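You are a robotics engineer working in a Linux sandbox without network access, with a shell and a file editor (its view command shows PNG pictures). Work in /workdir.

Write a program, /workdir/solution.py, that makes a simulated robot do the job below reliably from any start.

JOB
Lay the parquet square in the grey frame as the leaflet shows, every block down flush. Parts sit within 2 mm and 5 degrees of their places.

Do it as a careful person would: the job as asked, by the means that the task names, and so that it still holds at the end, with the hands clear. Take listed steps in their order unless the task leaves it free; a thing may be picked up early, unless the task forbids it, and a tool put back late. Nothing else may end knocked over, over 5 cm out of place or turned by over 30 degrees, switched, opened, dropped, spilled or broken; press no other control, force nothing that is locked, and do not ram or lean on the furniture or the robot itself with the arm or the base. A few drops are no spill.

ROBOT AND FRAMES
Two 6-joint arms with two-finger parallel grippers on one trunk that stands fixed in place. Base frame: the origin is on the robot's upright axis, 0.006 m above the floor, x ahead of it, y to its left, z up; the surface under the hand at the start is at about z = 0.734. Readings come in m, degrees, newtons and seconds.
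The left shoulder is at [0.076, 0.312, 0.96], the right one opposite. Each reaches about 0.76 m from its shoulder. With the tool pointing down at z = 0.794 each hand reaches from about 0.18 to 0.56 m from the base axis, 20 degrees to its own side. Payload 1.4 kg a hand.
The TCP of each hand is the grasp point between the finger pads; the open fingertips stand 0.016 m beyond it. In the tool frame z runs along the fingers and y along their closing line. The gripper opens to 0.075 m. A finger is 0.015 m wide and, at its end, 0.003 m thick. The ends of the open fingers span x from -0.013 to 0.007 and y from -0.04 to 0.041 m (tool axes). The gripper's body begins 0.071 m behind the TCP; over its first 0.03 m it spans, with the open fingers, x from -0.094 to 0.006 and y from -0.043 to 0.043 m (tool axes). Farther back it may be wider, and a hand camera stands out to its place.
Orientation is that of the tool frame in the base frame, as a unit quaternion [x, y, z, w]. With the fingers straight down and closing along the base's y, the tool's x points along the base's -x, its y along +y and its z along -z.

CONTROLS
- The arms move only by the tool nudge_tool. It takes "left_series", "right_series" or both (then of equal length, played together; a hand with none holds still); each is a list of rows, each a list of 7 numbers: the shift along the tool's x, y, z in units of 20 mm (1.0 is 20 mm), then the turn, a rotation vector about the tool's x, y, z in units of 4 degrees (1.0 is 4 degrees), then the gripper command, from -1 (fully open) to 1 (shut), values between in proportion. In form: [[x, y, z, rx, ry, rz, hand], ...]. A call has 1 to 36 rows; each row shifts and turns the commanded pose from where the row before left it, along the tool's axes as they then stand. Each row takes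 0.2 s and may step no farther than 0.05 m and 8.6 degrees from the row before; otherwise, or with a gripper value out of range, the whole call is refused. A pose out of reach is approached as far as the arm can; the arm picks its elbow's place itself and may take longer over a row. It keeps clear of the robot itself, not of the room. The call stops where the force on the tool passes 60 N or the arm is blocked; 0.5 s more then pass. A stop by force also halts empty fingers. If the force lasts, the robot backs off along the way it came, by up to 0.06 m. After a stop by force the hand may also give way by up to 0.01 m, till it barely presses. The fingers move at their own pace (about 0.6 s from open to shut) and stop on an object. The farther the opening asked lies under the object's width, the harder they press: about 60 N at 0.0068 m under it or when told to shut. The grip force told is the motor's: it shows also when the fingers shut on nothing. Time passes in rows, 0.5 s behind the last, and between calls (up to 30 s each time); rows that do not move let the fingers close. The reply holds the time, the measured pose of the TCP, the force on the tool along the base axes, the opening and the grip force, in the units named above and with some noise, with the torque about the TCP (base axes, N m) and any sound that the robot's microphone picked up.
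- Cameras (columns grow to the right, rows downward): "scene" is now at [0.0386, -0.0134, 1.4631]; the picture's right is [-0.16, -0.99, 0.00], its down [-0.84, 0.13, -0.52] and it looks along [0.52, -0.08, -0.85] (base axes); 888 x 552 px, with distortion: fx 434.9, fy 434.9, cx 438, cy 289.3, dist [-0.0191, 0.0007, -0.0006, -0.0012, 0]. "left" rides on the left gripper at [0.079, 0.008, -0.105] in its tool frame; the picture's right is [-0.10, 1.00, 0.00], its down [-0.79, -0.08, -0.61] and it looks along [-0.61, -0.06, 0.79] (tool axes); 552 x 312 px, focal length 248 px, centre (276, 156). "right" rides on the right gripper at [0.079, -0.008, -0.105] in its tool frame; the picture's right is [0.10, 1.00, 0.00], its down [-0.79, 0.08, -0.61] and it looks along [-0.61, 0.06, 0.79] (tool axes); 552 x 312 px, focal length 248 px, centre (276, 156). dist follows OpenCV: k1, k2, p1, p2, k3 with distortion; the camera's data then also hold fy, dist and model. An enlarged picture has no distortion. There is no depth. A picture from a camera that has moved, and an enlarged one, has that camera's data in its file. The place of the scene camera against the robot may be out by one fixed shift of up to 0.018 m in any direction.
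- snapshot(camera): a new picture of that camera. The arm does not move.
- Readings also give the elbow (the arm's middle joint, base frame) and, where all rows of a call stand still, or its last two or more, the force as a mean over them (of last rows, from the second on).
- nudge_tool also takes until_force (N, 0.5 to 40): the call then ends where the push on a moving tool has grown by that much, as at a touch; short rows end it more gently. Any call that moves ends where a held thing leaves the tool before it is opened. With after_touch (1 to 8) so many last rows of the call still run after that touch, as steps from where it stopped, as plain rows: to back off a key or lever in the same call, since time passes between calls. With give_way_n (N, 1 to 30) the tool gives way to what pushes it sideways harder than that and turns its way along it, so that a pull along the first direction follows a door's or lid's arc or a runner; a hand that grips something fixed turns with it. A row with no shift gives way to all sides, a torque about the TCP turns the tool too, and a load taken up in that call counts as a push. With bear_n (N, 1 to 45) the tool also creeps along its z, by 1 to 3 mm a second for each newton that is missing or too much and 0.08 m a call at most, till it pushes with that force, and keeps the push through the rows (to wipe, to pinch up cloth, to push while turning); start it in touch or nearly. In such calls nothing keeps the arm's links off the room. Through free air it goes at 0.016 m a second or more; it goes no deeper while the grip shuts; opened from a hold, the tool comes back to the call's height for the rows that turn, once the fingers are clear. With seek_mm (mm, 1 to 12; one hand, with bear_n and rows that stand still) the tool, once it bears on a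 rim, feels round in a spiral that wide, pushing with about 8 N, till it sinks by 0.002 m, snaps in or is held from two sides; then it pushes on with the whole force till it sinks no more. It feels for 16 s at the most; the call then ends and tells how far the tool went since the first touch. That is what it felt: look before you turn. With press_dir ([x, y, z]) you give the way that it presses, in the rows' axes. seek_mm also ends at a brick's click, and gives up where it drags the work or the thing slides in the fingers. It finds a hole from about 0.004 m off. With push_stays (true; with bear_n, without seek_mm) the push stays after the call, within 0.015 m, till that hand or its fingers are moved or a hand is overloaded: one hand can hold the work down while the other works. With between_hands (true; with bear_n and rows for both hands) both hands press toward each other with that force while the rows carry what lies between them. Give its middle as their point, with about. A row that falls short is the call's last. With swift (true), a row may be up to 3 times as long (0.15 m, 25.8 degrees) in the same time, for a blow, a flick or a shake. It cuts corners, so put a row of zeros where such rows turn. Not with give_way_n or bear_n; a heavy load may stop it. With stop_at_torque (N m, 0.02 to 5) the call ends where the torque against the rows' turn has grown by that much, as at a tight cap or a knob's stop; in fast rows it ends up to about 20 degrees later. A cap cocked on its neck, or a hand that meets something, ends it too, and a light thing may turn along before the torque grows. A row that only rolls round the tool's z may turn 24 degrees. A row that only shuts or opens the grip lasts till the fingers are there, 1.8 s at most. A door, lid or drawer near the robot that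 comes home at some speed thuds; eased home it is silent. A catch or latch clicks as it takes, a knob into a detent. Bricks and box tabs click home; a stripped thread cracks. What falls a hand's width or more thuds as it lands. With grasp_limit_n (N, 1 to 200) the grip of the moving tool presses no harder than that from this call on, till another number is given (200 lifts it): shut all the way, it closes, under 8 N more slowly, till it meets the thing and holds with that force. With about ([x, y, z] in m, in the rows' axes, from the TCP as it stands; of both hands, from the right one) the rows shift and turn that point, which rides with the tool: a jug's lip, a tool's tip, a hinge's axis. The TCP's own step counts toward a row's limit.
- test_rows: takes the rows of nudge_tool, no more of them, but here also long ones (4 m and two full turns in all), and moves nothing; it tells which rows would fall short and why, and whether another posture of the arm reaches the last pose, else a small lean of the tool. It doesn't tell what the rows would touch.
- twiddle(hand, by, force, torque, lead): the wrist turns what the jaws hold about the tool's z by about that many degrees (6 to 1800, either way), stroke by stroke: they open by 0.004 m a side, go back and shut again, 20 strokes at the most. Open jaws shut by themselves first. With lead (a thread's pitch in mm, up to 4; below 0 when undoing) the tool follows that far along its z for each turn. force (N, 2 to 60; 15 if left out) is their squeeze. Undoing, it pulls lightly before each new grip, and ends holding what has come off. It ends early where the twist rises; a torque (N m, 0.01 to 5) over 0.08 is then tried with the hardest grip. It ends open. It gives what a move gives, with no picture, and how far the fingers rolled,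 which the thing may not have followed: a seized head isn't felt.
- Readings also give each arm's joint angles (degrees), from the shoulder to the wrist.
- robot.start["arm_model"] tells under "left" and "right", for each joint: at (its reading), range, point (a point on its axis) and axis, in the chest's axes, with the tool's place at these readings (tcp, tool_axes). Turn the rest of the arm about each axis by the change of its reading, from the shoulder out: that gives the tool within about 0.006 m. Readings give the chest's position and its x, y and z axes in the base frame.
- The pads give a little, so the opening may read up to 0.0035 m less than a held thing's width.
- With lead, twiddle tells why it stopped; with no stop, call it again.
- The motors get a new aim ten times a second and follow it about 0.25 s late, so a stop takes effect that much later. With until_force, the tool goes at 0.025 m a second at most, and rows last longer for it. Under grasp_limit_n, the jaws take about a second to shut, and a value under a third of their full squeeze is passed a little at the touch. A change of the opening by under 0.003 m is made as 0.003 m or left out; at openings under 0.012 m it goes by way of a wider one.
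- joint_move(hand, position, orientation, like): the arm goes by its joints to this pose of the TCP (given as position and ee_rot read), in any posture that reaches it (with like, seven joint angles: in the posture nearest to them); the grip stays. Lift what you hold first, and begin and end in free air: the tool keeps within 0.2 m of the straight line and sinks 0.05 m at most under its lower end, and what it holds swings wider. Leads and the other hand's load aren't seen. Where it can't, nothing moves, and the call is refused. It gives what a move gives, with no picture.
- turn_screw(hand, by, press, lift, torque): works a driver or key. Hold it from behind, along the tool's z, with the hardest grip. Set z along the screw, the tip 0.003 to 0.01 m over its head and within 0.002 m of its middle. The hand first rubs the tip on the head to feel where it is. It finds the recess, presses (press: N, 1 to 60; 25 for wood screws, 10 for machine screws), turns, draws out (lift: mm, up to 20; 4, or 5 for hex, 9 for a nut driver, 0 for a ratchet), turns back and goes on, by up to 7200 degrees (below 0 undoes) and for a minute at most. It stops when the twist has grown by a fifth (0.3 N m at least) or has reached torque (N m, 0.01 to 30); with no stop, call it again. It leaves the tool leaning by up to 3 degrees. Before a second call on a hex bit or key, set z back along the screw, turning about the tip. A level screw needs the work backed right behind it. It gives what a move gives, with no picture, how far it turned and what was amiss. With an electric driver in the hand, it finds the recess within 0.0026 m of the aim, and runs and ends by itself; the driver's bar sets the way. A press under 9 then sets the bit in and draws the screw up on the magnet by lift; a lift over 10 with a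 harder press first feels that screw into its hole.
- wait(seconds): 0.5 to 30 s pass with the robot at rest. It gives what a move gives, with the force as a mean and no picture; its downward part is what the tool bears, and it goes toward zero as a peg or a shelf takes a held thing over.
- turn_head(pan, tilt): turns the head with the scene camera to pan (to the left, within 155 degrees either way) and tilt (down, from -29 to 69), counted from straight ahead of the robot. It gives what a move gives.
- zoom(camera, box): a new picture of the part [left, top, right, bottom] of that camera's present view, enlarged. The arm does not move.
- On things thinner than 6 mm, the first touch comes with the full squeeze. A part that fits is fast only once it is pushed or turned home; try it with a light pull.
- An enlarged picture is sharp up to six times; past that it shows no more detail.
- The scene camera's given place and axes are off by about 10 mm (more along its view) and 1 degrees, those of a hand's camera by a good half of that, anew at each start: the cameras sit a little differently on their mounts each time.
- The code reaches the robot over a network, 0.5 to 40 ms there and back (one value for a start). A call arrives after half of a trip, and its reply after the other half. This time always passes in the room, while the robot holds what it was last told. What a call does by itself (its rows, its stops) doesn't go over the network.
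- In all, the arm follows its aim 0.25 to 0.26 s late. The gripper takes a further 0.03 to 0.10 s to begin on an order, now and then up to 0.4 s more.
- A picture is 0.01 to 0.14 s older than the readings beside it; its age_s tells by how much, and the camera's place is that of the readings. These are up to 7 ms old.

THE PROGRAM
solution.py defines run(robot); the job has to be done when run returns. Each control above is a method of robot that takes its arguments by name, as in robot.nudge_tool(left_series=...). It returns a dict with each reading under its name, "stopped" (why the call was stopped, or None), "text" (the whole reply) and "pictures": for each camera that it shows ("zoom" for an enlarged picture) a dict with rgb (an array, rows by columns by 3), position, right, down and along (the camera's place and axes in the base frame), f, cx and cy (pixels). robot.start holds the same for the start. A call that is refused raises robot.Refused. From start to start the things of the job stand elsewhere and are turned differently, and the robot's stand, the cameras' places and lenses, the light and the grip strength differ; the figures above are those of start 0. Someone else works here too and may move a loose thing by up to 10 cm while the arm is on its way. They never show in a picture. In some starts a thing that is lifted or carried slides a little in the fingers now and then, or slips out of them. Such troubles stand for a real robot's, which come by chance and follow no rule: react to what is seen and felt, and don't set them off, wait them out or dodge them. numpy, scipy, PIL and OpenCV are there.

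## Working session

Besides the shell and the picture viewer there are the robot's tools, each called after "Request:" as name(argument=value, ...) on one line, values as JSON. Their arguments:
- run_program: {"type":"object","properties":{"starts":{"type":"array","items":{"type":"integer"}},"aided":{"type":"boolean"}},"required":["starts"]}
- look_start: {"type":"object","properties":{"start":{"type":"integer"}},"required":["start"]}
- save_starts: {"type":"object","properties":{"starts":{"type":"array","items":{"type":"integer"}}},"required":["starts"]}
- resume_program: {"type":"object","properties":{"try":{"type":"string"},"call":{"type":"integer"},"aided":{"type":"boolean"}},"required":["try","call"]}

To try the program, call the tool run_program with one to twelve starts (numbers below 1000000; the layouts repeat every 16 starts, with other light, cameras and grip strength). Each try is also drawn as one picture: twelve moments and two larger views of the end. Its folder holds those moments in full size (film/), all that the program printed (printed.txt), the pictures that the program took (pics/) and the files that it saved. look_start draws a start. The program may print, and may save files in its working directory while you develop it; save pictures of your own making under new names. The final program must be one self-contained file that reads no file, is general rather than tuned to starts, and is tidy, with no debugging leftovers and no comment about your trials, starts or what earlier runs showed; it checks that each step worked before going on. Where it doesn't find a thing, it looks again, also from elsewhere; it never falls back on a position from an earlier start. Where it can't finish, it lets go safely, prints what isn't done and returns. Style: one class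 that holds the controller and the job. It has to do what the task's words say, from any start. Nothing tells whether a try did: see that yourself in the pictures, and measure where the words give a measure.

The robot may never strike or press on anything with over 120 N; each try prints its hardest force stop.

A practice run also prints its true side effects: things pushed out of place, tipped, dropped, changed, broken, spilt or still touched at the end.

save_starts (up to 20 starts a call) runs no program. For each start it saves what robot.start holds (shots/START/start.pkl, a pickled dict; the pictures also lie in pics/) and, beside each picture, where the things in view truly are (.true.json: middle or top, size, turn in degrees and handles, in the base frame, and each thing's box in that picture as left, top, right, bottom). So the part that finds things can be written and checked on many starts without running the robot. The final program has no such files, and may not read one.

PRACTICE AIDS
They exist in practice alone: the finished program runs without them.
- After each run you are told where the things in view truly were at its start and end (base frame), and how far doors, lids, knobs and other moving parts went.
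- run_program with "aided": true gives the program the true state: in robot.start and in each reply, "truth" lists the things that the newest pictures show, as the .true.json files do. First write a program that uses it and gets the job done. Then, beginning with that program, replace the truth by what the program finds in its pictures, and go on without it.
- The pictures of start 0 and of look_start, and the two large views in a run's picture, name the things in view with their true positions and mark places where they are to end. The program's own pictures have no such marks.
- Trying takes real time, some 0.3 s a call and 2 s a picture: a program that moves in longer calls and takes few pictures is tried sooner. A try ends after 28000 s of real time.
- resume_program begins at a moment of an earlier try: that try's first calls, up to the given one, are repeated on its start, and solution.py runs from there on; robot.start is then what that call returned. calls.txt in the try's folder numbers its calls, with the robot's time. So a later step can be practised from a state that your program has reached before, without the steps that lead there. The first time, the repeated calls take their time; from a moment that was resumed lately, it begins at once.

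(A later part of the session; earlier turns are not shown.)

```bash
cd /workdir && cat dev/arm.py; cat tmp/sol_b.py; cat dev/spy.py; ls runs/023_start19 runs/023_start19/film
```

```text
from find import *

# What is unknown about an arm, with its expected size: for each joint an offset, a scale error, a sag under load, an error
# that holds only near the present posture, and backlash; then the misplacement of the arm's base and of its tool.
UNKNOWNS = np.array([np.full(6, 2.5 * DEG), np.full(6, 0.01), np.array([0, 0.2, 0.3, 1, 1, 0]) * DEG,
                     np.array([0.1, 0.1, 0.12, 0.15, 0.15, 0.15]) * DEG, np.array([0.2, 0.05, 0.05, 0.15, 0.15, 0.2]) * DEG,
                     spread_of(15, 20, 0.3, 1.2), spread_of(2, 2, 1, 1)])
LOCAL, BACKLASH = 3, 4
MID_JOINTS = np.array([0, 30, 90, 50, 0, 0]) * DEG
GRIP_DEPTH = 9 * MM
PROUD = 2.5 * MM
MID_BENCH = pose((0.4, 0, 0.75))
SLACK = np.array([0.4, 0.85, 0.45, 0.45, 0.5, 0.4]) * DEG


def joint_errors(errors, joints):
    wrist = 1.5 * np.sin(joints[1:4].sum())
    elbow = 4.8 * np.sin(joints[1:3].sum() - 0.24) + wrist
    loads = np.array([0, 7.8 * np.sin(joints[1]) + elbow - 8, elbow - 4, wrist, 0.45 * np.sin(joints[4]), 0])
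    return errors[0] + errors[1] * (joints - MID_JOINTS) + errors[2] * loads + errors[LOCAL]


def end_errors(errors):
    return MID_BENCH @ pose(errors[5, :3], errors[5, 3:]) @ inverse(MID_BENCH), pose(errors[6, :3], errors[6, 3:])


def true_tool(hand, errors, joints):
    base, tool = end_errors(errors)
    return base @ arm_frames(hand, joints + joint_errors(errors, joints))[-1] @ tool


def joints_for(arm, tool):
    """The joint readings at which the tool truly is at this pose, or None if the arm can't get there."""
    bent = arm_joints(arm.hand, arm.from_map @ tool @ arm.from_tool)
    if bent is None:
        return None
    joints = bent - joint_errors(arm.errors, bent - joint_errors(arm.errors, bent))
    return joints if np.all((joints > JOINT_LOW) & (joints < JOINT_HIGH)) else None


def strain(arm, tool):
    """How awkward a pose is for the arm: 0 when easy, 1 or more near its limits, infinite past them."""
    joints = joints_for(arm, tool)
    if joints is None:
        return np.inf
    both = np.array([joints, joints + arm.errors[0]])
    spare = (np.minimum(both - JOINT_LOW, JOINT_HIGH - both).min(axis=0) / DEG - (3, 3, 14, 3, 3, 3)) / (10, 10, 25, 10, 10, 10)
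    return np.sum(np.clip(1 - spare, 0, 1) ** 2) * 1.5 if spare.min() > 0 else np.inf


def difference(first, second):
    return np.r_[first[:3, 3] - second[:3, 3], turn_of(first @ inverse(second))]


def lines(arm, tools, pace):
    """The joints along straight ways of the tool through these poses."""
    path = []
    for first, last in zip(tools, tools[1:]):
        step = difference(last, first)
        count = int(max(norm(step[:3]), 0.2 * norm(step[3:])) / pace) + 1
        path += [joints_for(arm, between(first, last, (k + 1) / count)) for k in range(count)]
    return path


def eased(first, last, count):
    return [first + (last - first) * np.sin(k / count * np.pi / 2) ** 2 for k in range(1, count + 1)]


def toward(arm, tool, shift):
    """The pose shifted that far, or as nearly as the arm can."""
    tools = (shifted(tool, shift * share) for share in np.linspace(1, 0.1, 10))
    return next((other for other in tools if joints_for(arm, other) is not None), tool)


def rows_between(first, last, gap):
    """The rows of nudge_tool that lead from one commanded pose to another."""
    step = difference(last, first)
    count = int(max(norm(step[:3]) / 0.045, norm(step[3:]) / (8 * DEG))) + 1
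    steps = [inverse(between(first, last, k / count)) @ between(first, last, (k + 1) / count) for k in range(count)]
    return [np.r_[step[:3, 3] / 0.02, turn_of(step) / (4 * DEG), 1 - 2 * gap / FULL_GAP].tolist() for step in steps]


def error_effects(arm, joints):
    """How each of the arm's unknowns, at its expected size, shifts and turns the tool."""
    trials = [arm.errors] + [arm.errors + 1e-3 * UNKNOWNS * one.reshape(UNKNOWNS.shape) for one in np.eye(UNKNOWNS.size)]
    tools = [true_tool(arm.hand, errors, joints + errors[BACKLASH] * arm.way) for errors in trials]
    return np.array([difference(tool, tools[0]) for tool in tools[1:]]).T / 1e-3


def forget(arm, joints):
    """Fades the local errors by how far the arm has gone since they were seen."""
    keep = np.ones(UNKNOWNS.shape)
    keep[LOCAL] = 0.9 * np.exp(-norm(joints - arm.looked_from) / (40 * DEG))
    arm.errors, arm.looked_from = arm.errors * keep, joints
    arm.doubt = arm.doubt * np.outer(keep, keep) + np.diag(1 - keep.ravel() ** 2)


def hide_arm(view, hand, links, gap):
    """Marks the part of a view that an arm covers, given the frames of its joints and tool."""
    for part in gripper_parts(gap) + [part * (1, SIDE[hand], 1) for part in LEFT_CAMERA]:
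        hide(view, carry(links[-1], part), MM * view.f)
    points = [link[:3, 3] for link in links[1:5]] + [carry(links[-1], (-WRIST_TO_TCP[0], 0, -0.11))]
    points.insert(2, carry(links[2], (FOREARM[0], 0, 0)))
    for first, last, radius in zip(points, points[1:], (0.055, 0.055, 0.04, 0.055, 0.04)):
        hide(view, np.array([first, last]), radius * view.f / norm((first + last) / 2 - view.pose[:3, 3]))


def grid(xs, ys, zs, radius):
    return np.c_[box(xs, ys, zs), np.full(len(xs) * len(ys) * len(zs), radius * MM)]


# Balls that cover the gripper, as x, y, z and radius: one finger; the palm, the camera and the wrist.
FINGER_BALLS = np.concatenate([grid(np.linspace(back, 7, count), (0, thick), (z,), 0) for back, count, thick, z in
                               ((-4, 4, 3, 16), (-9, 5, 4, 11), (-13, 6, 5, 6), (-18, 6, 6, 0), (-29, 7, 8, -11), (-50, 7, 17, -34))])
BODY_BALLS = np.r_[grid(range(-85, 1, 17), (-36, -12, 12, 36), (-80,), 22), grid((70, 90), (-20, 0, 20), (-108, -130), 24),
                   grid((-44,), (0,), (-120, -170, -220), 60)]


def gripper_balls(tool, gap):
    fingers = [(FINGER_BALLS + (0, gap / 2, 0, 0)) * (1, side, 1, 1) for side in (-1, 1)]
    balls = np.concatenate(fingers + [BODY_BALLS])
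    return np.c_[carry(tool, balls[:, :3]), balls[:, 3]]


def block_balls(block):
    points = np.linspace(*block.shape.edges[4:8].transpose(1, 0, 2), 8).reshape(-1, 3)
    return np.c_[carry(block.pose, points), np.full(len(points), CHAMFER)]


def clearance(balls, bodies):
    gaps = [np.inf]
    for body in bodies:
        local = carry(inverse(body.pose), balls[:, :3])
        gaps += [((local @ hull[:, :3].T - hull[:, 3]).max(axis=1) - balls[:, 3]).min() for hull in body.shape.hulls]
    return min(gaps)


def wall_room(arm, tool, balls, leaflet):
    """How clear a hand stays of the leaflet and of the robot's shoulder plate, both truly and by the arm's readings."""
    joints = joints_for(arm, tool)
    motions = [inverse(arm.from_map)] + ([] if joints is None else [tool @ inverse(arm_frames(arm.hand, joints)[-1])])
    return clearance(balls, [leaflet] + [placed(SHOULDERS, motion @ SHOULDERS.pose) for motion in motions])


def lowest(balls):
    return (balls[:, 2] - balls[:, 3]).min()


def fingertips(heading, pitch, roll=0.0):
    """The tool's pose with its lowest fingertip corner at the origin, pointing down and, by the pitch, along the heading."""
    return (pose((0, 0, 5.5 * MM * abs(np.sin(pitch))), (0, 0, heading)) @ pose(turn=(roll, 0, 0))
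            @ pose(turn=(0, np.pi - pitch, 0)) @ pose((-1.5 * MM, 0, -16 * MM)))


SLANTS = [fingertips(*np.multiply(angles, DEG)) for angles in itertools.product(range(-150, 151, 25), (0, 18, 33), (0, -20, 20, -38, 38, -52, 52))]


def grasps_of(shape, rolls=(0,)):
    """The ways to pinch a block across its width, each with the tool's pose in the block's frame.

    A rolled pinch reaches farther; the block turns square to the fingers as they shut.
    """
    reach = min(shape.outline[3, 0] - 0.016, 0.054)
    return [Record(heading=heading, pitch=pitch, tool=pose((along, 0, -GRIP_DEPTH)) @ fingertips(heading, pitch, roll),
                   cost=(along / 0.04) ** 2 + (pitch / (30 * DEG)) ** 2 + abs(roll) / (6 * DEG))
            for along in (np.linspace(-reach, reach, 2 * int(reach / 0.016) + 1) if reach > 0.016 else (0,))
            for heading in (0, np.pi) for pitch in np.array([0, 12, 23, 33, -12, -23, -33]) * DEG for roll in rolls]


def pinched(hold):
    """How a block comes to sit in the tool's frame when the fingers shut on it: square to them and in their middle."""
    axis = np.cross(hold[:3, 1], (0, np.sign(hold[1, 1]), 0))
    hold = pose((0, 0, 0.012), unit(axis) * np.arcsin(norm(axis))) @ shifted(hold, (0, 0, -0.012))
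    return shifted(hold, (0, -hold[1, 3], 0))


def width_of(block):
    return 2 * block.shape.outline[0, 1]


def placed(block, where):
    return Record(shape=block.shape, pose=where)


def offsets(block, goal):
    """How far the corners of a block's top are from where a pose would have them, in that pose's axes."""
    return carry(inverse(goal) @ block.pose, block.shape.corners[:4]) - block.shape.corners[:4]


def is_seated(block):
    """Whether a block is down in its slot. The frame has so little play that all are in their places once all are seated."""
    miss = offsets(block, block.goal)
    return np.abs(miss[:, :2]).max() < 3.5 * MM and miss[:, 2].max() < PROUD


def swept(block, goal):
    """The outline of the area that a block covers on its way to a pose."""
    return hull(np.r_[footprint(block), footprint(placed(block, goal))])


def overlap(block, body):
    core = block.shape.corners.mean(axis=0)
    points = np.concatenate([np.linspace(core, corner - 4 * MM * np.sign(corner - core), 8) for corner in block.shape.corners])
    return clearance(np.c_[carry(block.pose, points), np.zeros(len(points))], [body]) < -MM


def ranked(plans):
    return sorted((plan for plan in plans if plan.cost < np.inf), key=lambda plan: plan.cost)


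def varied(plans):
    """The easiest few of ranked plans that differ in more than where along the block they grip."""
    kinds = {}
    for plan in plans:
        kinds.setdefault((plan.arm.hand, plan.grasp.heading, plan.grasp.pitch), plan)
    return list(kinds.values())[:14]
import sys; sys.path.insert(0,'/workdir/dev')
import spy
def run(robot): spy.run(robot,lambda j:j.run())
"""Development wrapper: logs robot calls, method calls and fits; can replay a log."""
import pickle,time,traceback,os,sys
import job,vis
from dbg import *
class Spy:
    def __init__(s,robot):
        s.robot=robot; s.start=robot.start; s.Refused=robot.Refused; s.log=[]; s.t=0
    def __getattr__(s,name):
        def f(**k):
            t=time.time(); r=getattr(s.robot,name)(**k); s.t+=time.time()-t
            q=dict(r); q['pictures']={c:dict(p,rgb=cv2.imencode('.png',p['rgb'],[cv2.IMWRITE_PNG_COMPRESSION,1])[1]) for c,p in r['pictures'].items()}
            s.log.append((name,k,q))
            if r.get('stopped'): say('STOPPED',r['stopped'])
            for line in r['text'].splitlines():
                if not any(line.startswith(x) for x in ('left','right','time_s','chest','head')) and name=='nudge_tool' and line.strip() and line not in SEEN: SEEN.add(line); say('TEXT',line[:200])
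            return r
        return f
SEEN=set()
class Replay:
    class Refused(Exception): pass
        D=pickle.load(open(path+'/log.pkl','rb')); s.start=D['start']; s.all=D['log']; s.n=0
    def __getattr__(s,name):
        def f(**k):
            if s.n>=len(s.all) or s.all[s.n][0]!=name: raise EOFError(f'replay ends at {s.n}')
            r=dict(s.all[s.n][2]); s.n+=1; r['pictures']={c:dict(p,rgb=cv2.imdecode(p['rgb'],1)) for c,p in r['pictures'].items()}; return r
        return f
S=Record(depth=0,out=None,spy=None,job=None,fits=[],sups=[],keep=False)
def say(*a):
    print(f'{len(S.spy.log):4d} '+'  '*S.depth+' '.join(fmt(x) for x in a),file=S.out,flush=True)
def rel(T):
    F=S.job.frame; T=inverse(F.pose)@T if F else T
    return '<%.1f %.1f %.1f y%.1f t%.1f>'%(*T[:3,3]/MM,yaw_of(T)/DEG,np.arccos(min(abs(T[2,2]),1))/DEG)
def fmt(x):
    if isinstance(x,np.ndarray): return rel(x) if x.shape==(4,4) else str(np.round(x,2)) if x.size<13 else f'arr{x.shape}'
    if isinstance(x,(float,np.floating)): return '%.4g'%x
    if isinstance(x,Record):
        d=vars(x)
        if 'pitch' in d: return 'g'+str(np.r_[d['tool'][0,3]/MM,d['heading']/DEG,d['pitch']/DEG,np.arcsin(d['tool'][2,1])/DEG].round().astype(int).tolist()).replace(' ','')
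        if 'hand' in d: return d['hand']
        if 'hidden' in d: return 'view'
        if 'kind' in d: return d['kind']+rel(d['pose'])
        if 'support' in d: return 'fit(%.2f)'%d['support']+(rel(d['pose']) if 'pose' in d else '')
        return '{'+' '.join(f'{k}={fmt(v)}' for k,v in d.items() if k not in('shape','tool','hold','depth','end'))+'}'
    if isinstance(x,(list,tuple)): return '['+' '.join(fmt(y) for y in x[:4])+(' ..]' if len(x)>4 else ']')
    return str(x)
def traced(cls,names,quiet=()):
    for n in names:
        if not hasattr(cls,n): continue
        def w(self,*a,_f=getattr(cls,n),_n=n,**k):
            say(_n,*[x for x in a if not isinstance(x,list)],*[f'{p}={fmt(q)}' for p,q in k.items()]); S.depth+=1
            try: r=_f(self,*a,**k)
            except Exception as e: say('!!',repr(e)); raise
            finally: S.depth-=1
            if r is False or isinstance(r,np.bool_) and not r or _n in quiet: say('->',_n,r)
            return r
        setattr(cls,n,w)
def slot_error(j,b):
    E=[inverse(k)@b.pose@t for k in j.slots(b.kind) for t in job.symmetries(b.kind)]
    e=min((six(e) for e in E),key=norm)
    return 'slot'+str(e.round(1)) if norm(e[:2])<100 else ''
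def note(j,what,views,block):
    S.fits.append(Record(n=len(S.spy.log),what=what,frame=j.frame.pose,index=[k for k,b in enumerate(j.blocks) if b is block],
        blocks=[Record(kind=b.kind,pose=b.pose,goal=b.goal,doubted=b.doubted,held=any(a.block is b for a in j.arms)) for b in j.blocks],
        views=[Record(n=v.n,pose=v.pose,hidden=cv2.imencode('.png',v.hidden)[1]) for v in views]))
def load(path):
    D=pickle.load(open(path+'/log.pkl','rb')); F=pickle.load(open(path+'/fits.pkl','rb'))
    def get(n,what=None,k=0):
        f=[f for f in F if f.n==n and what in(None,f.what)][k]; vs=[]
        for u in f.views:
            p=list(D['log'][u.n-1][2]['pictures'].values())[0]; v=vis.make_view(dict(p,rgb=cv2.imdecode(p['rgb'],1))); v.pose=u.pose; v.hidden=cv2.imdecode(u.hidden,0); v.n=u.n; vs.append(v)
        B=[Record(**vars(b),shape=SHAPES[b.kind]) for b in f.blocks]
        return Record(views=vs,frame=Record(shape=FRAME,pose=f.frame),blocks=B,block=B[f.index[0]] if f.index else None,after=getattr(f,'after',None))
    return D,F,get
def hook():
    P=job.Parquet
    fit0=vis.fit
    def fit(*a,**k):
        r=fit0(*a,**k); S.last=r; S.sups.append(r.support)
        return r
    import find,arm
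    mv=vis.make_view
    def make_view(p): v=mv(p); v.n=len(S.spy.log); return v
    job.make_view=make_view
    for m in (vis,find,arm,job): m.fit=fit
    look0=P.look
    def look(self,arm,*a,**k):
        T=self.tool(arm); v=look0(self,arm,*a,**k); note(self,'look',[v],None); say('look',arm.hand,'sup %.2f n%d'%(S.last.support,S.last.count),job.difference(self.tool(arm),T)/sp(1,1,1,1,1,1)); return v
    P.look=look
    ff=P.find_fingers
    def find_fingers(self,arm): r=ff(self,arm); say('fingers %.2f'%S.last.support,six(S.last.motion)); return r
    P.find_fingers=find_fingers
    rf=P.refresh
    def refresh(self,block,views,*a,**k):
        P0=block.pose; was=block.doubted; note(self,'refresh',views,block); n=len(S.sups); r=rf(self,block,views,*a,**k); S.fits[-1].after=block.pose; d=six(inverse(P0)@block.pose)
        what={'survey':'recheck','check_flush':'flush'}.get(sys._getframe(1).f_code.co_name,'refresh')
        if what=='flush': say(what,block.kind,r,'%.2f'%S.last.support,'proud %.1f'%(job.offsets(block,block.goal)[:,2].max()/MM))
        elif what!='recheck' or not r or was or np.abs(d).max()>.7 or len(S.sups)>n+1: say(what,block.kind,r,'/'.join('%.2f'%x for x in S.sups[n:]),'n%d'%S.last.count,'moved',d.round(1),slot_error(self,block))
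        return r
    P.refresh=refresh
    d0=P.drive
    def drive(self,arm,path,*a,**k):
        r=d0(self,arm,path,*a,**k)
        if any(q is None for q in path): say('drive UNREACHABLE'); return r
        d=job.difference(self.tool(arm),job.true_tool(arm.hand,arm.errors,path[-1]))/sp(1,1,1,1,1,1)
        say('drive %d'%len(path),'miss',d.round(1),'F',np.array(self.reading[arm.hand+'_ft_force']).round(),'gap %.1f'%(self.read_gap(arm)/MM),'' if r else 'FAILED'); return r
    P.drive=drive
    traced(P,'find_workplace survey calibrate travel pick lay put put_away release poke relay add_block trace sweep check_flush'.split())
def run(robot,body,out='trace.txt'):
    S.spy=Spy(robot); S.out=open(out,'w'); S.moves=[]; hook(); t=time.time()
    try:
        S.job=job.Parquet(S.spy); body(S.job)
    except EOFError as e: print(e)
    except Exception: print(traceback.format_exc()[-900:])
    finally:
        say('real %.0f s, robot %.0f s'%(time.time()-t,S.spy.t))
        say('final',' '.join(b.kind[0]+'(%.1f %.1f)'%tuple(job.offsets(b,b.goal).mean(0)[:2]/MM) for b in sorted(S.job.laid(),key=lambda b:b.kind)))
        for a in S.job.arms: say(a.hand,'offsets',a.errors[0]/DEG,'backlash',a.errors[4]/DEG,'base',a.errors[5]/sp(1,1,1,1,1,1))
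        pickle.dump(S.fits,open(os.path.join(os.path.dirname(out),'fits.pkl'),'wb'))
        if not isinstance(robot,Replay): pickle.dump(dict(start=robot.start,log=S.spy.log,moves=S.moves),open('log.pkl','wb'))
runs/023_start19:
calls.txt
film
film.png
fits.pkl
log.pkl
pics
printed.txt
solution.py
trace.txt

runs/023_start19/film:
00_0s.png
01_39s.png
02_61s.png
03_100s.png
04_129s.png
05_171s.png
06_214s.png
07_273s.png
08_322s.png
09_404s.png
10_475s.png
11_586s.png
```

```bash
cd /workdir && awk '$1>=169 && $1<=275' runs/023_start19/trace.txt | cut -c1-190
```

```text
 169   recheck walnut True 1.00 n45 moved [ 0.4  0.2 -0.   0.   0.  -0.1] slot[ 0.8  0.2 -0.   0.   0.   0. ]
 169 pick {arm=left block=walnut<14.6 361.0 7.2 y-174.8 t0.1> pose=<14.6 361.0 7.2 y-174.8 t0.1> grasp=g[7,180,33,0] cost=0.007143 gap=0.0327}
 169   travel left <7.2 360.3 37.4 y-174.8 t33.0>
 171     drive 45 miss [ 0.6 -0.5 -2.  -0.2  0.   0.1] F [-0. -0.  1.] gap 75.0 
 172   look left sup 0.97 n71 [ 0.69 -0.35  0.87 -0.16 -0.09  0.06]
 172   refresh walnut True 0.94 n32 moved [-0.   0.  -0.1 -0.   0.  -0.1] 
 173   drive 13 miss [ 0.5  0.3  0.1 -0.2  0.  -0.1] F [-0. -0.  1.] gap 33.3 
 174   drive 2 miss [ 0.4  0.4  0.  -0.1 -0.1 -0.2] F [-1. -0.  1.] gap 17.4 
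 174 lay {arm=left grasp=g[7,180,33,0] slot=<-66.5 -9.5 19.0 y90.0 t0.0> short=0 cost=1.948}
 174   travel left <-66.5 -2.4 54.2 y90.0 t33.1>
 176     drive 33 miss [-0.1  1.8  1.4  0.1 -0.2 -0. ] F [0. 1. 1.] gap 17.4 
 177   look left sup 0.95 n102 [ 0.08  0.18 -0.52  0.06 -0.01  0.03]
 178   refresh walnut True 0.97 n91 moved [ 0.2 -0.4  0.7  3.2  0.   0.1] slot[ 2.2 -0.2 28.5  3.  -0.2  0.1]
 179   drive 12 miss [-0.2 -0.9  0.6  0.  -0.1  0.1] F [-1. -0.  0.] gap 17.4 
 180   look left sup 0.93 n102 [ 0.08  0.01 -0.08  0.03 -0.02  0.02]
 181   refresh walnut True 0.99 n71 moved [-0.1  0.1  0.1 -0.2  0.2 -0.1] slot[-0.8 -0.  24.6 -0.3  0.1 -0.2]
 182   drive 13 miss [ 0.6 -1.1  5.3 -0.1  0.2 -0.1] F [-0.  1.  3.] gap 17.4 
 183   look left sup 0.98 n114 [ 0.17  0.09  0.27  0.01 -0.03  0.01]
 184   refresh walnut True 0.97 n72 moved [-0.   0.2  0.1 -1.6  0.4  0.1] slot[-0.8 -0.8 18.2 -1.4  0.6 -0.1]
 185   drive 12 miss [ 0.8  0.1 -0.3 -0.1  0.1  0.1] F [-2.  2. -1.] gap 17.4 
 186   look left sup 0.94 n106 [-0.08 -0.03 -0.07  0.03  0.01  0.  ]
 187   refresh walnut True 0.97 n85 moved [-0.  -0.2 -0.2  1.6 -0.4 -0.1] slot[ 0.3 -1.4 23.4  1.7 -0.3 -0.1]
 188   drive 14 miss [-0.1 -1.7  7.7 -0.4  0.5 -0.4] F [-1.  2.  4.] gap 17.4 
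 189   look left sup 0.98 n112 [-0.05  0.21  0.18 -0.01  0.04 -0.01]
 190   refresh walnut True 0.94 n72 moved [-0.1  0.2  0.  -2.6  0.4  0.2] slot[-1.5 -0.2 17.8 -2.2  0.9 -0.4]
 191   drive 12 miss [-0.2 -1.6  0.6  0.1  0.  -0. ] F [ 0. -0.  1.] gap 17.4 
 192   look left sup 0.94 n102 [ 0.62  0.31  0.1   0.01 -0.05  0.02]
 193   refresh walnut True 0.97 n90 moved [ 0.1 -0.2  0.2  2.7 -0.2 -0.3] slot[-0.9 -1.8 24.9  2.7 -0.3 -0.4]
 194   drive 30 miss [ 0.5 -0.4 -1.3 -0.1 -0.4 -0.3] F [ 2. -2. -1.] gap 17.4 
 195   look left sup 0.98 n121 [ 1.77  1.   -2.24  0.08 -0.04 -0.07]
 196   refresh walnut True 0.94 n31 moved [ 1.3  1.3  1.8 -1.6  0.9 -0.6] slot[ 2.3 -1.8  7.4 -2.   0.9 -1.1]
 196   release left <-65.6 -9.4 19.0 y89.9 t0.0> 0.0307
 197     drive 2 miss [ 4.9 -0.5 -1.2 -0.3 -1.3  0.2] F [ 0. -1. -0.] gap 19.5 
 198     drive 2 miss [ 6.5 -1.5 -0.4 -0.4 -1.9  0.2] F [ 1. -2. -1.] gap 30.3 
 199     drive 4 miss [ 3.   2.2 -5.5  0.5 -1.1  0. ] F [ 2. -1. -0.] gap 30.3 
 199 survey
 201   drive 47 miss [ 3.6  2.7 -7.5 -0.3 -0.4 -0.3] F [0. 2. 1.] gap 30.3 
 202   recheck walnut True 0.75/0.75 n42 moved [ 0.  -7.1  0.   0.   0.   2.3] slot[ 0.1 -8.   0.   0.   0.   2.2]
 202   recheck oak True 1.00 n89 moved [ 0.3  0.8  0.   0.   0.  -0. ] slot[-0.4  0.6  0.1 -0.  -0.  -0. ]
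 202 poke {arm=right block=walnut<-58.5 -9.4 19.0 y92.2 t0.0> start=<-39.0 -7.1 26.0 y-97.7 t0.0> way=[-1.    0.09  0.  ] stroke=[-0.01  0.    0.  ] cost=1.6}
 202   travel right <-39.0 -7.1 48.0 y-97.7 t0.0>
 204     drive 44 miss [ 2.3  0.6 -0.5  0.1 -0.  -0.3] F [-0. -1.  1.] gap 75.0 
 205   look right sup 0.96 n171 [-0.1  -0.26  0.62 -0.04  0.01 -0.02]
 206   drive 13 miss [ 0.1  0.3  1.1  0.  -0.2  0.5] F [-0. -1.  0.] gap 0.0 
 207   drive 10 miss [ 1.4 -3.4  0.2 -0.5 -0.4  0.3] F [-0. -0. -0.] gap 0.0 
 207 survey
 209   drive 39 miss [-0.3 -0.2 -3.1  0.6  0.4  0.1] F [ 0. -1.  0.] gap 0.0 
 210   recheck walnut True 1.00 n45 moved [ 0.7 -2.1 -0.   0.  -0.  -2.2] slot[ 0.5  0.5 -0.   0.  -0.   0. ]
 210   recheck walnut True 0.84/0.90 n57 moved [-0.1  0.  -0.  -0.  -0.  -0. ] slot[ 0.6  1.1  0.  -0.  -0.   0. ]
 210 relay walnut<157.1 420.8 7.2 y143.3 t0.0>
 210   pick {arm=left block=walnut<157.1 420.8 7.2 y143.3 t0.0> pose=<157.1 420.8 7.2 y-36.7 t0.0> grasp=g[-24,0,33,0] cost=1.459 gap=0.0327}
 210     travel left <137.6 435.3 37.4 y143.3 t33.0>
 212       drive 49 miss [ 2.6 -0.8 -0.2 -0.6 -0.  -0.2] F [ 1. -0.  0.] gap 75.0 
 213     look left sup 0.92 n84 [ 0.21 -1.21  1.29 -0.15 -0.03 -0.01]
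 213     refresh walnut True 0.87 n33 moved [ 1.3 -0.   0.   0.   0.   0.1] 
 214     drive 13 miss [-0.6 -0.4 -0.6 -0.  -0.2 -0. ] F [ 0. -0.  2.] gap 33.0 
 215     drive 2 miss [-0.2 -0.6 -1.2 -0.  -0.2  0.1] F [-0. -0.  3.] gap 17.4 
 215   put {arm=left block=walnut<158.1 420.1 7.2 y-36.6 t0.0> pose=<-173.7 19.7 7.2 y-94.9 t0.0> grasp={} cost=0.007143 gap=0.0327}
 215     travel left <-171.6 43.5 38.2 y85.1 t33.2>
 217       drive 39 miss [-0.1  1.9 -4.4  0.5 -0.2  0.1] F [0. 0. 1.] gap 17.4 
 218     look left sup 0.97 n142 [ 0.05  0.49 -0.63  0.15 -0.14 -0.09]
 219     refresh walnut True 0.91 n39 moved [-1.3 -0.   0.1 -0.1  0.5 -0.1] 
 220     drive 16 miss [-0.4 -0.5 -0.3  0.2  0.4 -0.1] F [-0. -0.  2.] gap 17.4 
 220     release left <-173.7 19.7 7.2 y-94.9 t0.0> 0.0327
 221       drive 2 miss [-0.4 -0.5 -1.5  0.   0.3 -0.1] F [-0.  0.  0.] gap 19.5 
 222       drive 2 miss [-0.4 -0.5 -1.7  0.   0.3 -0.1] F [-0. -0.  2.] gap 32.4 
 223       drive 4 miss [ 0.1 -0.9 -3.5 -0.2  0.  -0.1] F [-1. -1. -2.] gap 32.4 
 223 survey
 225   drive 47 miss [ 3.2  0.6 -5.3 -0.1 -0.  -0.5] F [-0.  2.  0.] gap 32.4 
 227   recheck walnut True 0.82/0.82 n111 moved [ 0.6 -0.7 -0.   0.   0.   0.2] 
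 227 pick {arm=right block=walnut<-174.4 19.2 7.2 y-94.7 t0.0> pose=<-174.4 19.2 7.2 y-94.7 t0.0> grasp=g[-1,180,0,0] cost=0.007143 gap=0.0327}
 227   travel right <-174.3 20.7 36.2 y-94.7 t0.0>
 229     drive 49 miss [-0.3 -1.6 -1.7 -0.   0.   0.1] F [-0. -0.  0.] gap 75.0 
 230   look right sup 0.93 n152 [-0.21  0.31 -0.08  0.02  0.05 -0.01]
 230   refresh walnut True 0.98 n46 moved [ 0.1  0.2  0.1  0.  -0.  -0.1] 
 231   drive 13 miss [-0.1 -0.1  1.6 -0.2 -0.2  0.1] F [1. 0. 1.] gap 33.3 
 232   drive 2 miss [ 0.1 -0.2  1.5 -0.2 -0.2  0. ] F [ 1. -0.  3.] gap 17.4 
 232 lay {arm=right grasp=g[-1,180,0,0] slot=<9.5 -66.5 19.0 y180.0 t0.0> short=0 cost=0}
 232   travel right <10.8 -66.5 54.5 y180.0 t0.2>
 233     drive 28 miss [ 0.5  1.3  1.2  0.  -0.1  0.2] F [-2. -0.  1.] gap 17.4 
 234   look right sup 0.98 n140 [-0.42 -0.22  0.09  0.06  0.05 -0.01]
 235   refresh walnut True 0.91 n72 moved [-0.4  0.2 -1.1 -0.2 -0.8 -0.3] slot[-0.3 -0.9 27.2 -0.3 -0.8 -0.1]
 236   drive 12 miss [0.  0.2 1.9 0.1 0.1 0.1] F [1. 0. 0.] gap 17.4 
 237   look right sup 0.98 n141 [ 0.12 -0.11 -0.43 -0.01 -0.01 -0.02]
 238   refresh walnut True 0.85 n62 moved [-0.2  0.1 -0.2 -0.  -0.6 -0.1] slot[-0.8  0.6 25.2 -0.1 -0.6 -0.1]
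 239   drive 14 miss [-0.4 -0.4  7.  -0.1 -0.1 -0.1] F [-0.  0.  4.] gap 17.4 
 240   look right sup 0.98 n137 [ 0.18  0.22  0.16  0.02 -0.07  0.05]
 241   refresh walnut True 0.85 n61 moved [ 0.2  0.3  0.6 -2.7 -0.7  0.1] slot[-0.2  1.  16.1 -2.6 -0.5  0. ]
 242   drive 12 miss [ 0.6  0.3 -0.4  0.  -0.2 -0.3] F [ 0. -1.  1.] gap 17.4 
 243   look right sup 0.98 n134 [-0.31 -0.1  -0.2  -0.01  0.07 -0.04]
 244   refresh walnut True 0.87 n62 moved [ 0.1 -0.2  0.1  0.4  0.1  0.1] slot[-0.5  0.1 23.5  0.3  0.3 -0.2]
 245   drive 15 miss [ 0.  -0.1  8.9  0.1 -0.1  0.2] F [0. 1. 7.] gap 17.4 
 246   look right sup 0.96 n128 [ 0.08  0.11 -0.05  0.01 -0.03 -0.02]
 247   refresh walnut True 0.87 n59 moved [-0.  -0.   0.2 -0.3  0.7  0.1] slot[-0.4  0.5 16.2 -0.4  0.8  0.2]
 248   drive 12 miss [-0.2  0.  -1.2 -0.2  0.1  0.2] F [ 0. -1. -1.] gap 17.4 
 249   look right sup 0.97 n128 [-0.03 -0.08 -0.26 -0.01  0.01 -0.01]
 250   refresh walnut True 0.84/0.87 n71 moved [-0.  -0.  -1.2  1.9 -1.  -0.4] slot[ 0.   0.7 21.4  2.1 -1.  -0.3]
 251   drive 31 miss [ 3.1 -2.2  8.7 -0.  -1.  -0.1] F [-4.  0.  5.] gap 17.4 
 252   look right sup 0.96 n138 [ 0.27  2.41  0.25  0.06 -0.15  0.37]
 253   refresh walnut True 1.00 n68 moved [ 0.  -0.1  0.5  0.5  2.5  0.4] slot[-3.6 -0.2 14.3  0.3  3.6  0.7]
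 254   drive 12 miss [ 0.3 -1.5  0.3  0.1 -0.  -0.5] F [ 0. -0.  0.] gap 17.4 
 255   look right sup 0.98 n137 [-0.27  0.1   0.05  0.01  0.05  0.08]
 256   refresh walnut True 0.82/0.84 n62 moved [-0.1 -0.2  0.1  0.2 -0.5 -0.1] slot[-0.5  1.7 24.5  0.1 -0.6 -0.5]
 258   drive 39 miss [ 2.7 -0.1 12.9  0.3 -0.7  0.1] F [ 1. -0.  6.] gap 17.4 
 259   look right sup 0.97 n138 [-0.05 -0.42 -0.28 -0.09  0.02 -0.02]
 260   refresh walnut True 0.86 n61 moved [ 0.2  0.5 -0.  -2.7 -0.9 -0.1] slot[-2.8  1.2 15.7 -3.  -0.3  0. ]
 260   release right <9.7 -67.1 19.0 y180.0 t0.0> 0.0307
 261     drive 2 miss [ 1.1 -0.3  8.7  0.3 -0.8  0.1] F [ 0.  1. -0.] gap 19.5 
 262     drive 2 miss [ 1.1 -0.3  8.7  0.3 -0.8  0.1] F [-0.  0.  0.] gap 30.6 
 263     drive 4 miss [-1.1 -0.5 -2.5  0.2  0.2  0.2] F [ 1. -1. -1.] gap 30.6 
 263 survey
 264   drive 34 miss [ 0.2 -1.3 -1.9 -0.  -0.1  0.2] F [ 2. -2.  1.] gap 30.6 
 265   recheck walnut True 0.75/0.75 n30 moved [-3.2  3.7  0.  -0.   0.  -2.3] slot[-3.4  4.3  0.  -0.   0.  -2.3]
 265   recheck oak True 0.82/0.82 n58 moved [ 0.1  0.1  0.   0.   0.  -0. ] slot[-0.2  0.6  0.1  0.  -0.  -0. ]
 265 relay walnut<12.9 -70.8 19.0 y177.7 t0.0>
 265 -> relay False
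 265 survey
 267   recheck maple True 0.99 n87 moved [0.1 0.  0.  0.  0.  0. ] 
 268   recheck maple True 1.00 n84 moved [ 0.1 -0.  -0.   0.   0.  -0. ] 
 269   recheck maple True 1.00 n85 moved [-0.1 -0.  -0.   0.  -0.   0.1] 
 269   recheck walnut True 0.89 n55 moved [ 0. -0. -0. -0. -0.  0.] slot[ 0.5  1.   0.  -0.  -0.   0. ]
 270   recheck maple True 1.00 n75 moved [-0.1  0.1  0.  -0.  -0.   0. ] 
 270   recheck oak True 1.00 n78 moved [0. 0. 0. 0. 0. 0.] slot[ 0.2  0.3  0.  -0.   0.  -0. ]
 271   recheck cherry True 1.00 n87 moved [0.  0.1 0.  0.  0.  0.2] 
 271   recheck oak True 0.97 n66 moved [-0. -0. -0. -0.  0.  0.] slot[0.3 0.8 0.  0.  0.  0. ]
 271   recheck walnut True 1.00 n45 moved [ 0.2  0.  -0.   0.  -0.  -0. ] slot[ 0.6  0.6 -0.   0.  -0.  -0.1]
 271   recheck oak True 0.82/0.82 n58 moved [ 0. -0.  0.  0.  0.  0.] slot[-0.2  0.6  0.1  0.  -0.  -0. ]
 271   recheck walnut True 0.98 n43 moved [-0.  0. -0.  0.  0. -0.] slot[ 0.9  0.8 -0.   0.   0.   0. ]
 271   recheck oak True 1.00 n97 moved [-0.  0. -0.  0.  0. -0.] slot[ 0.3  0.5  0.  -0.  -0.  -0. ]
 272   recheck walnut True 0.71/0.71 n39 moved [-0.1 -0.   0.  -0.  -0.  -0. ] slot[-3.5  4.2  0.  -0.   0.  -2.3]
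 272 sweep
 272 relay walnut<13.0 -70.7 19.0 y177.7 t0.0>
 272 -> relay False
 272 survey
 274   recheck maple True 1.00 n88 moved [ 0. -0.  0. -0.  0. -0.] 
 275   recheck maple True 1.00 n84 moved [ 0. -0. -0.  0.  0.  0.] 
```

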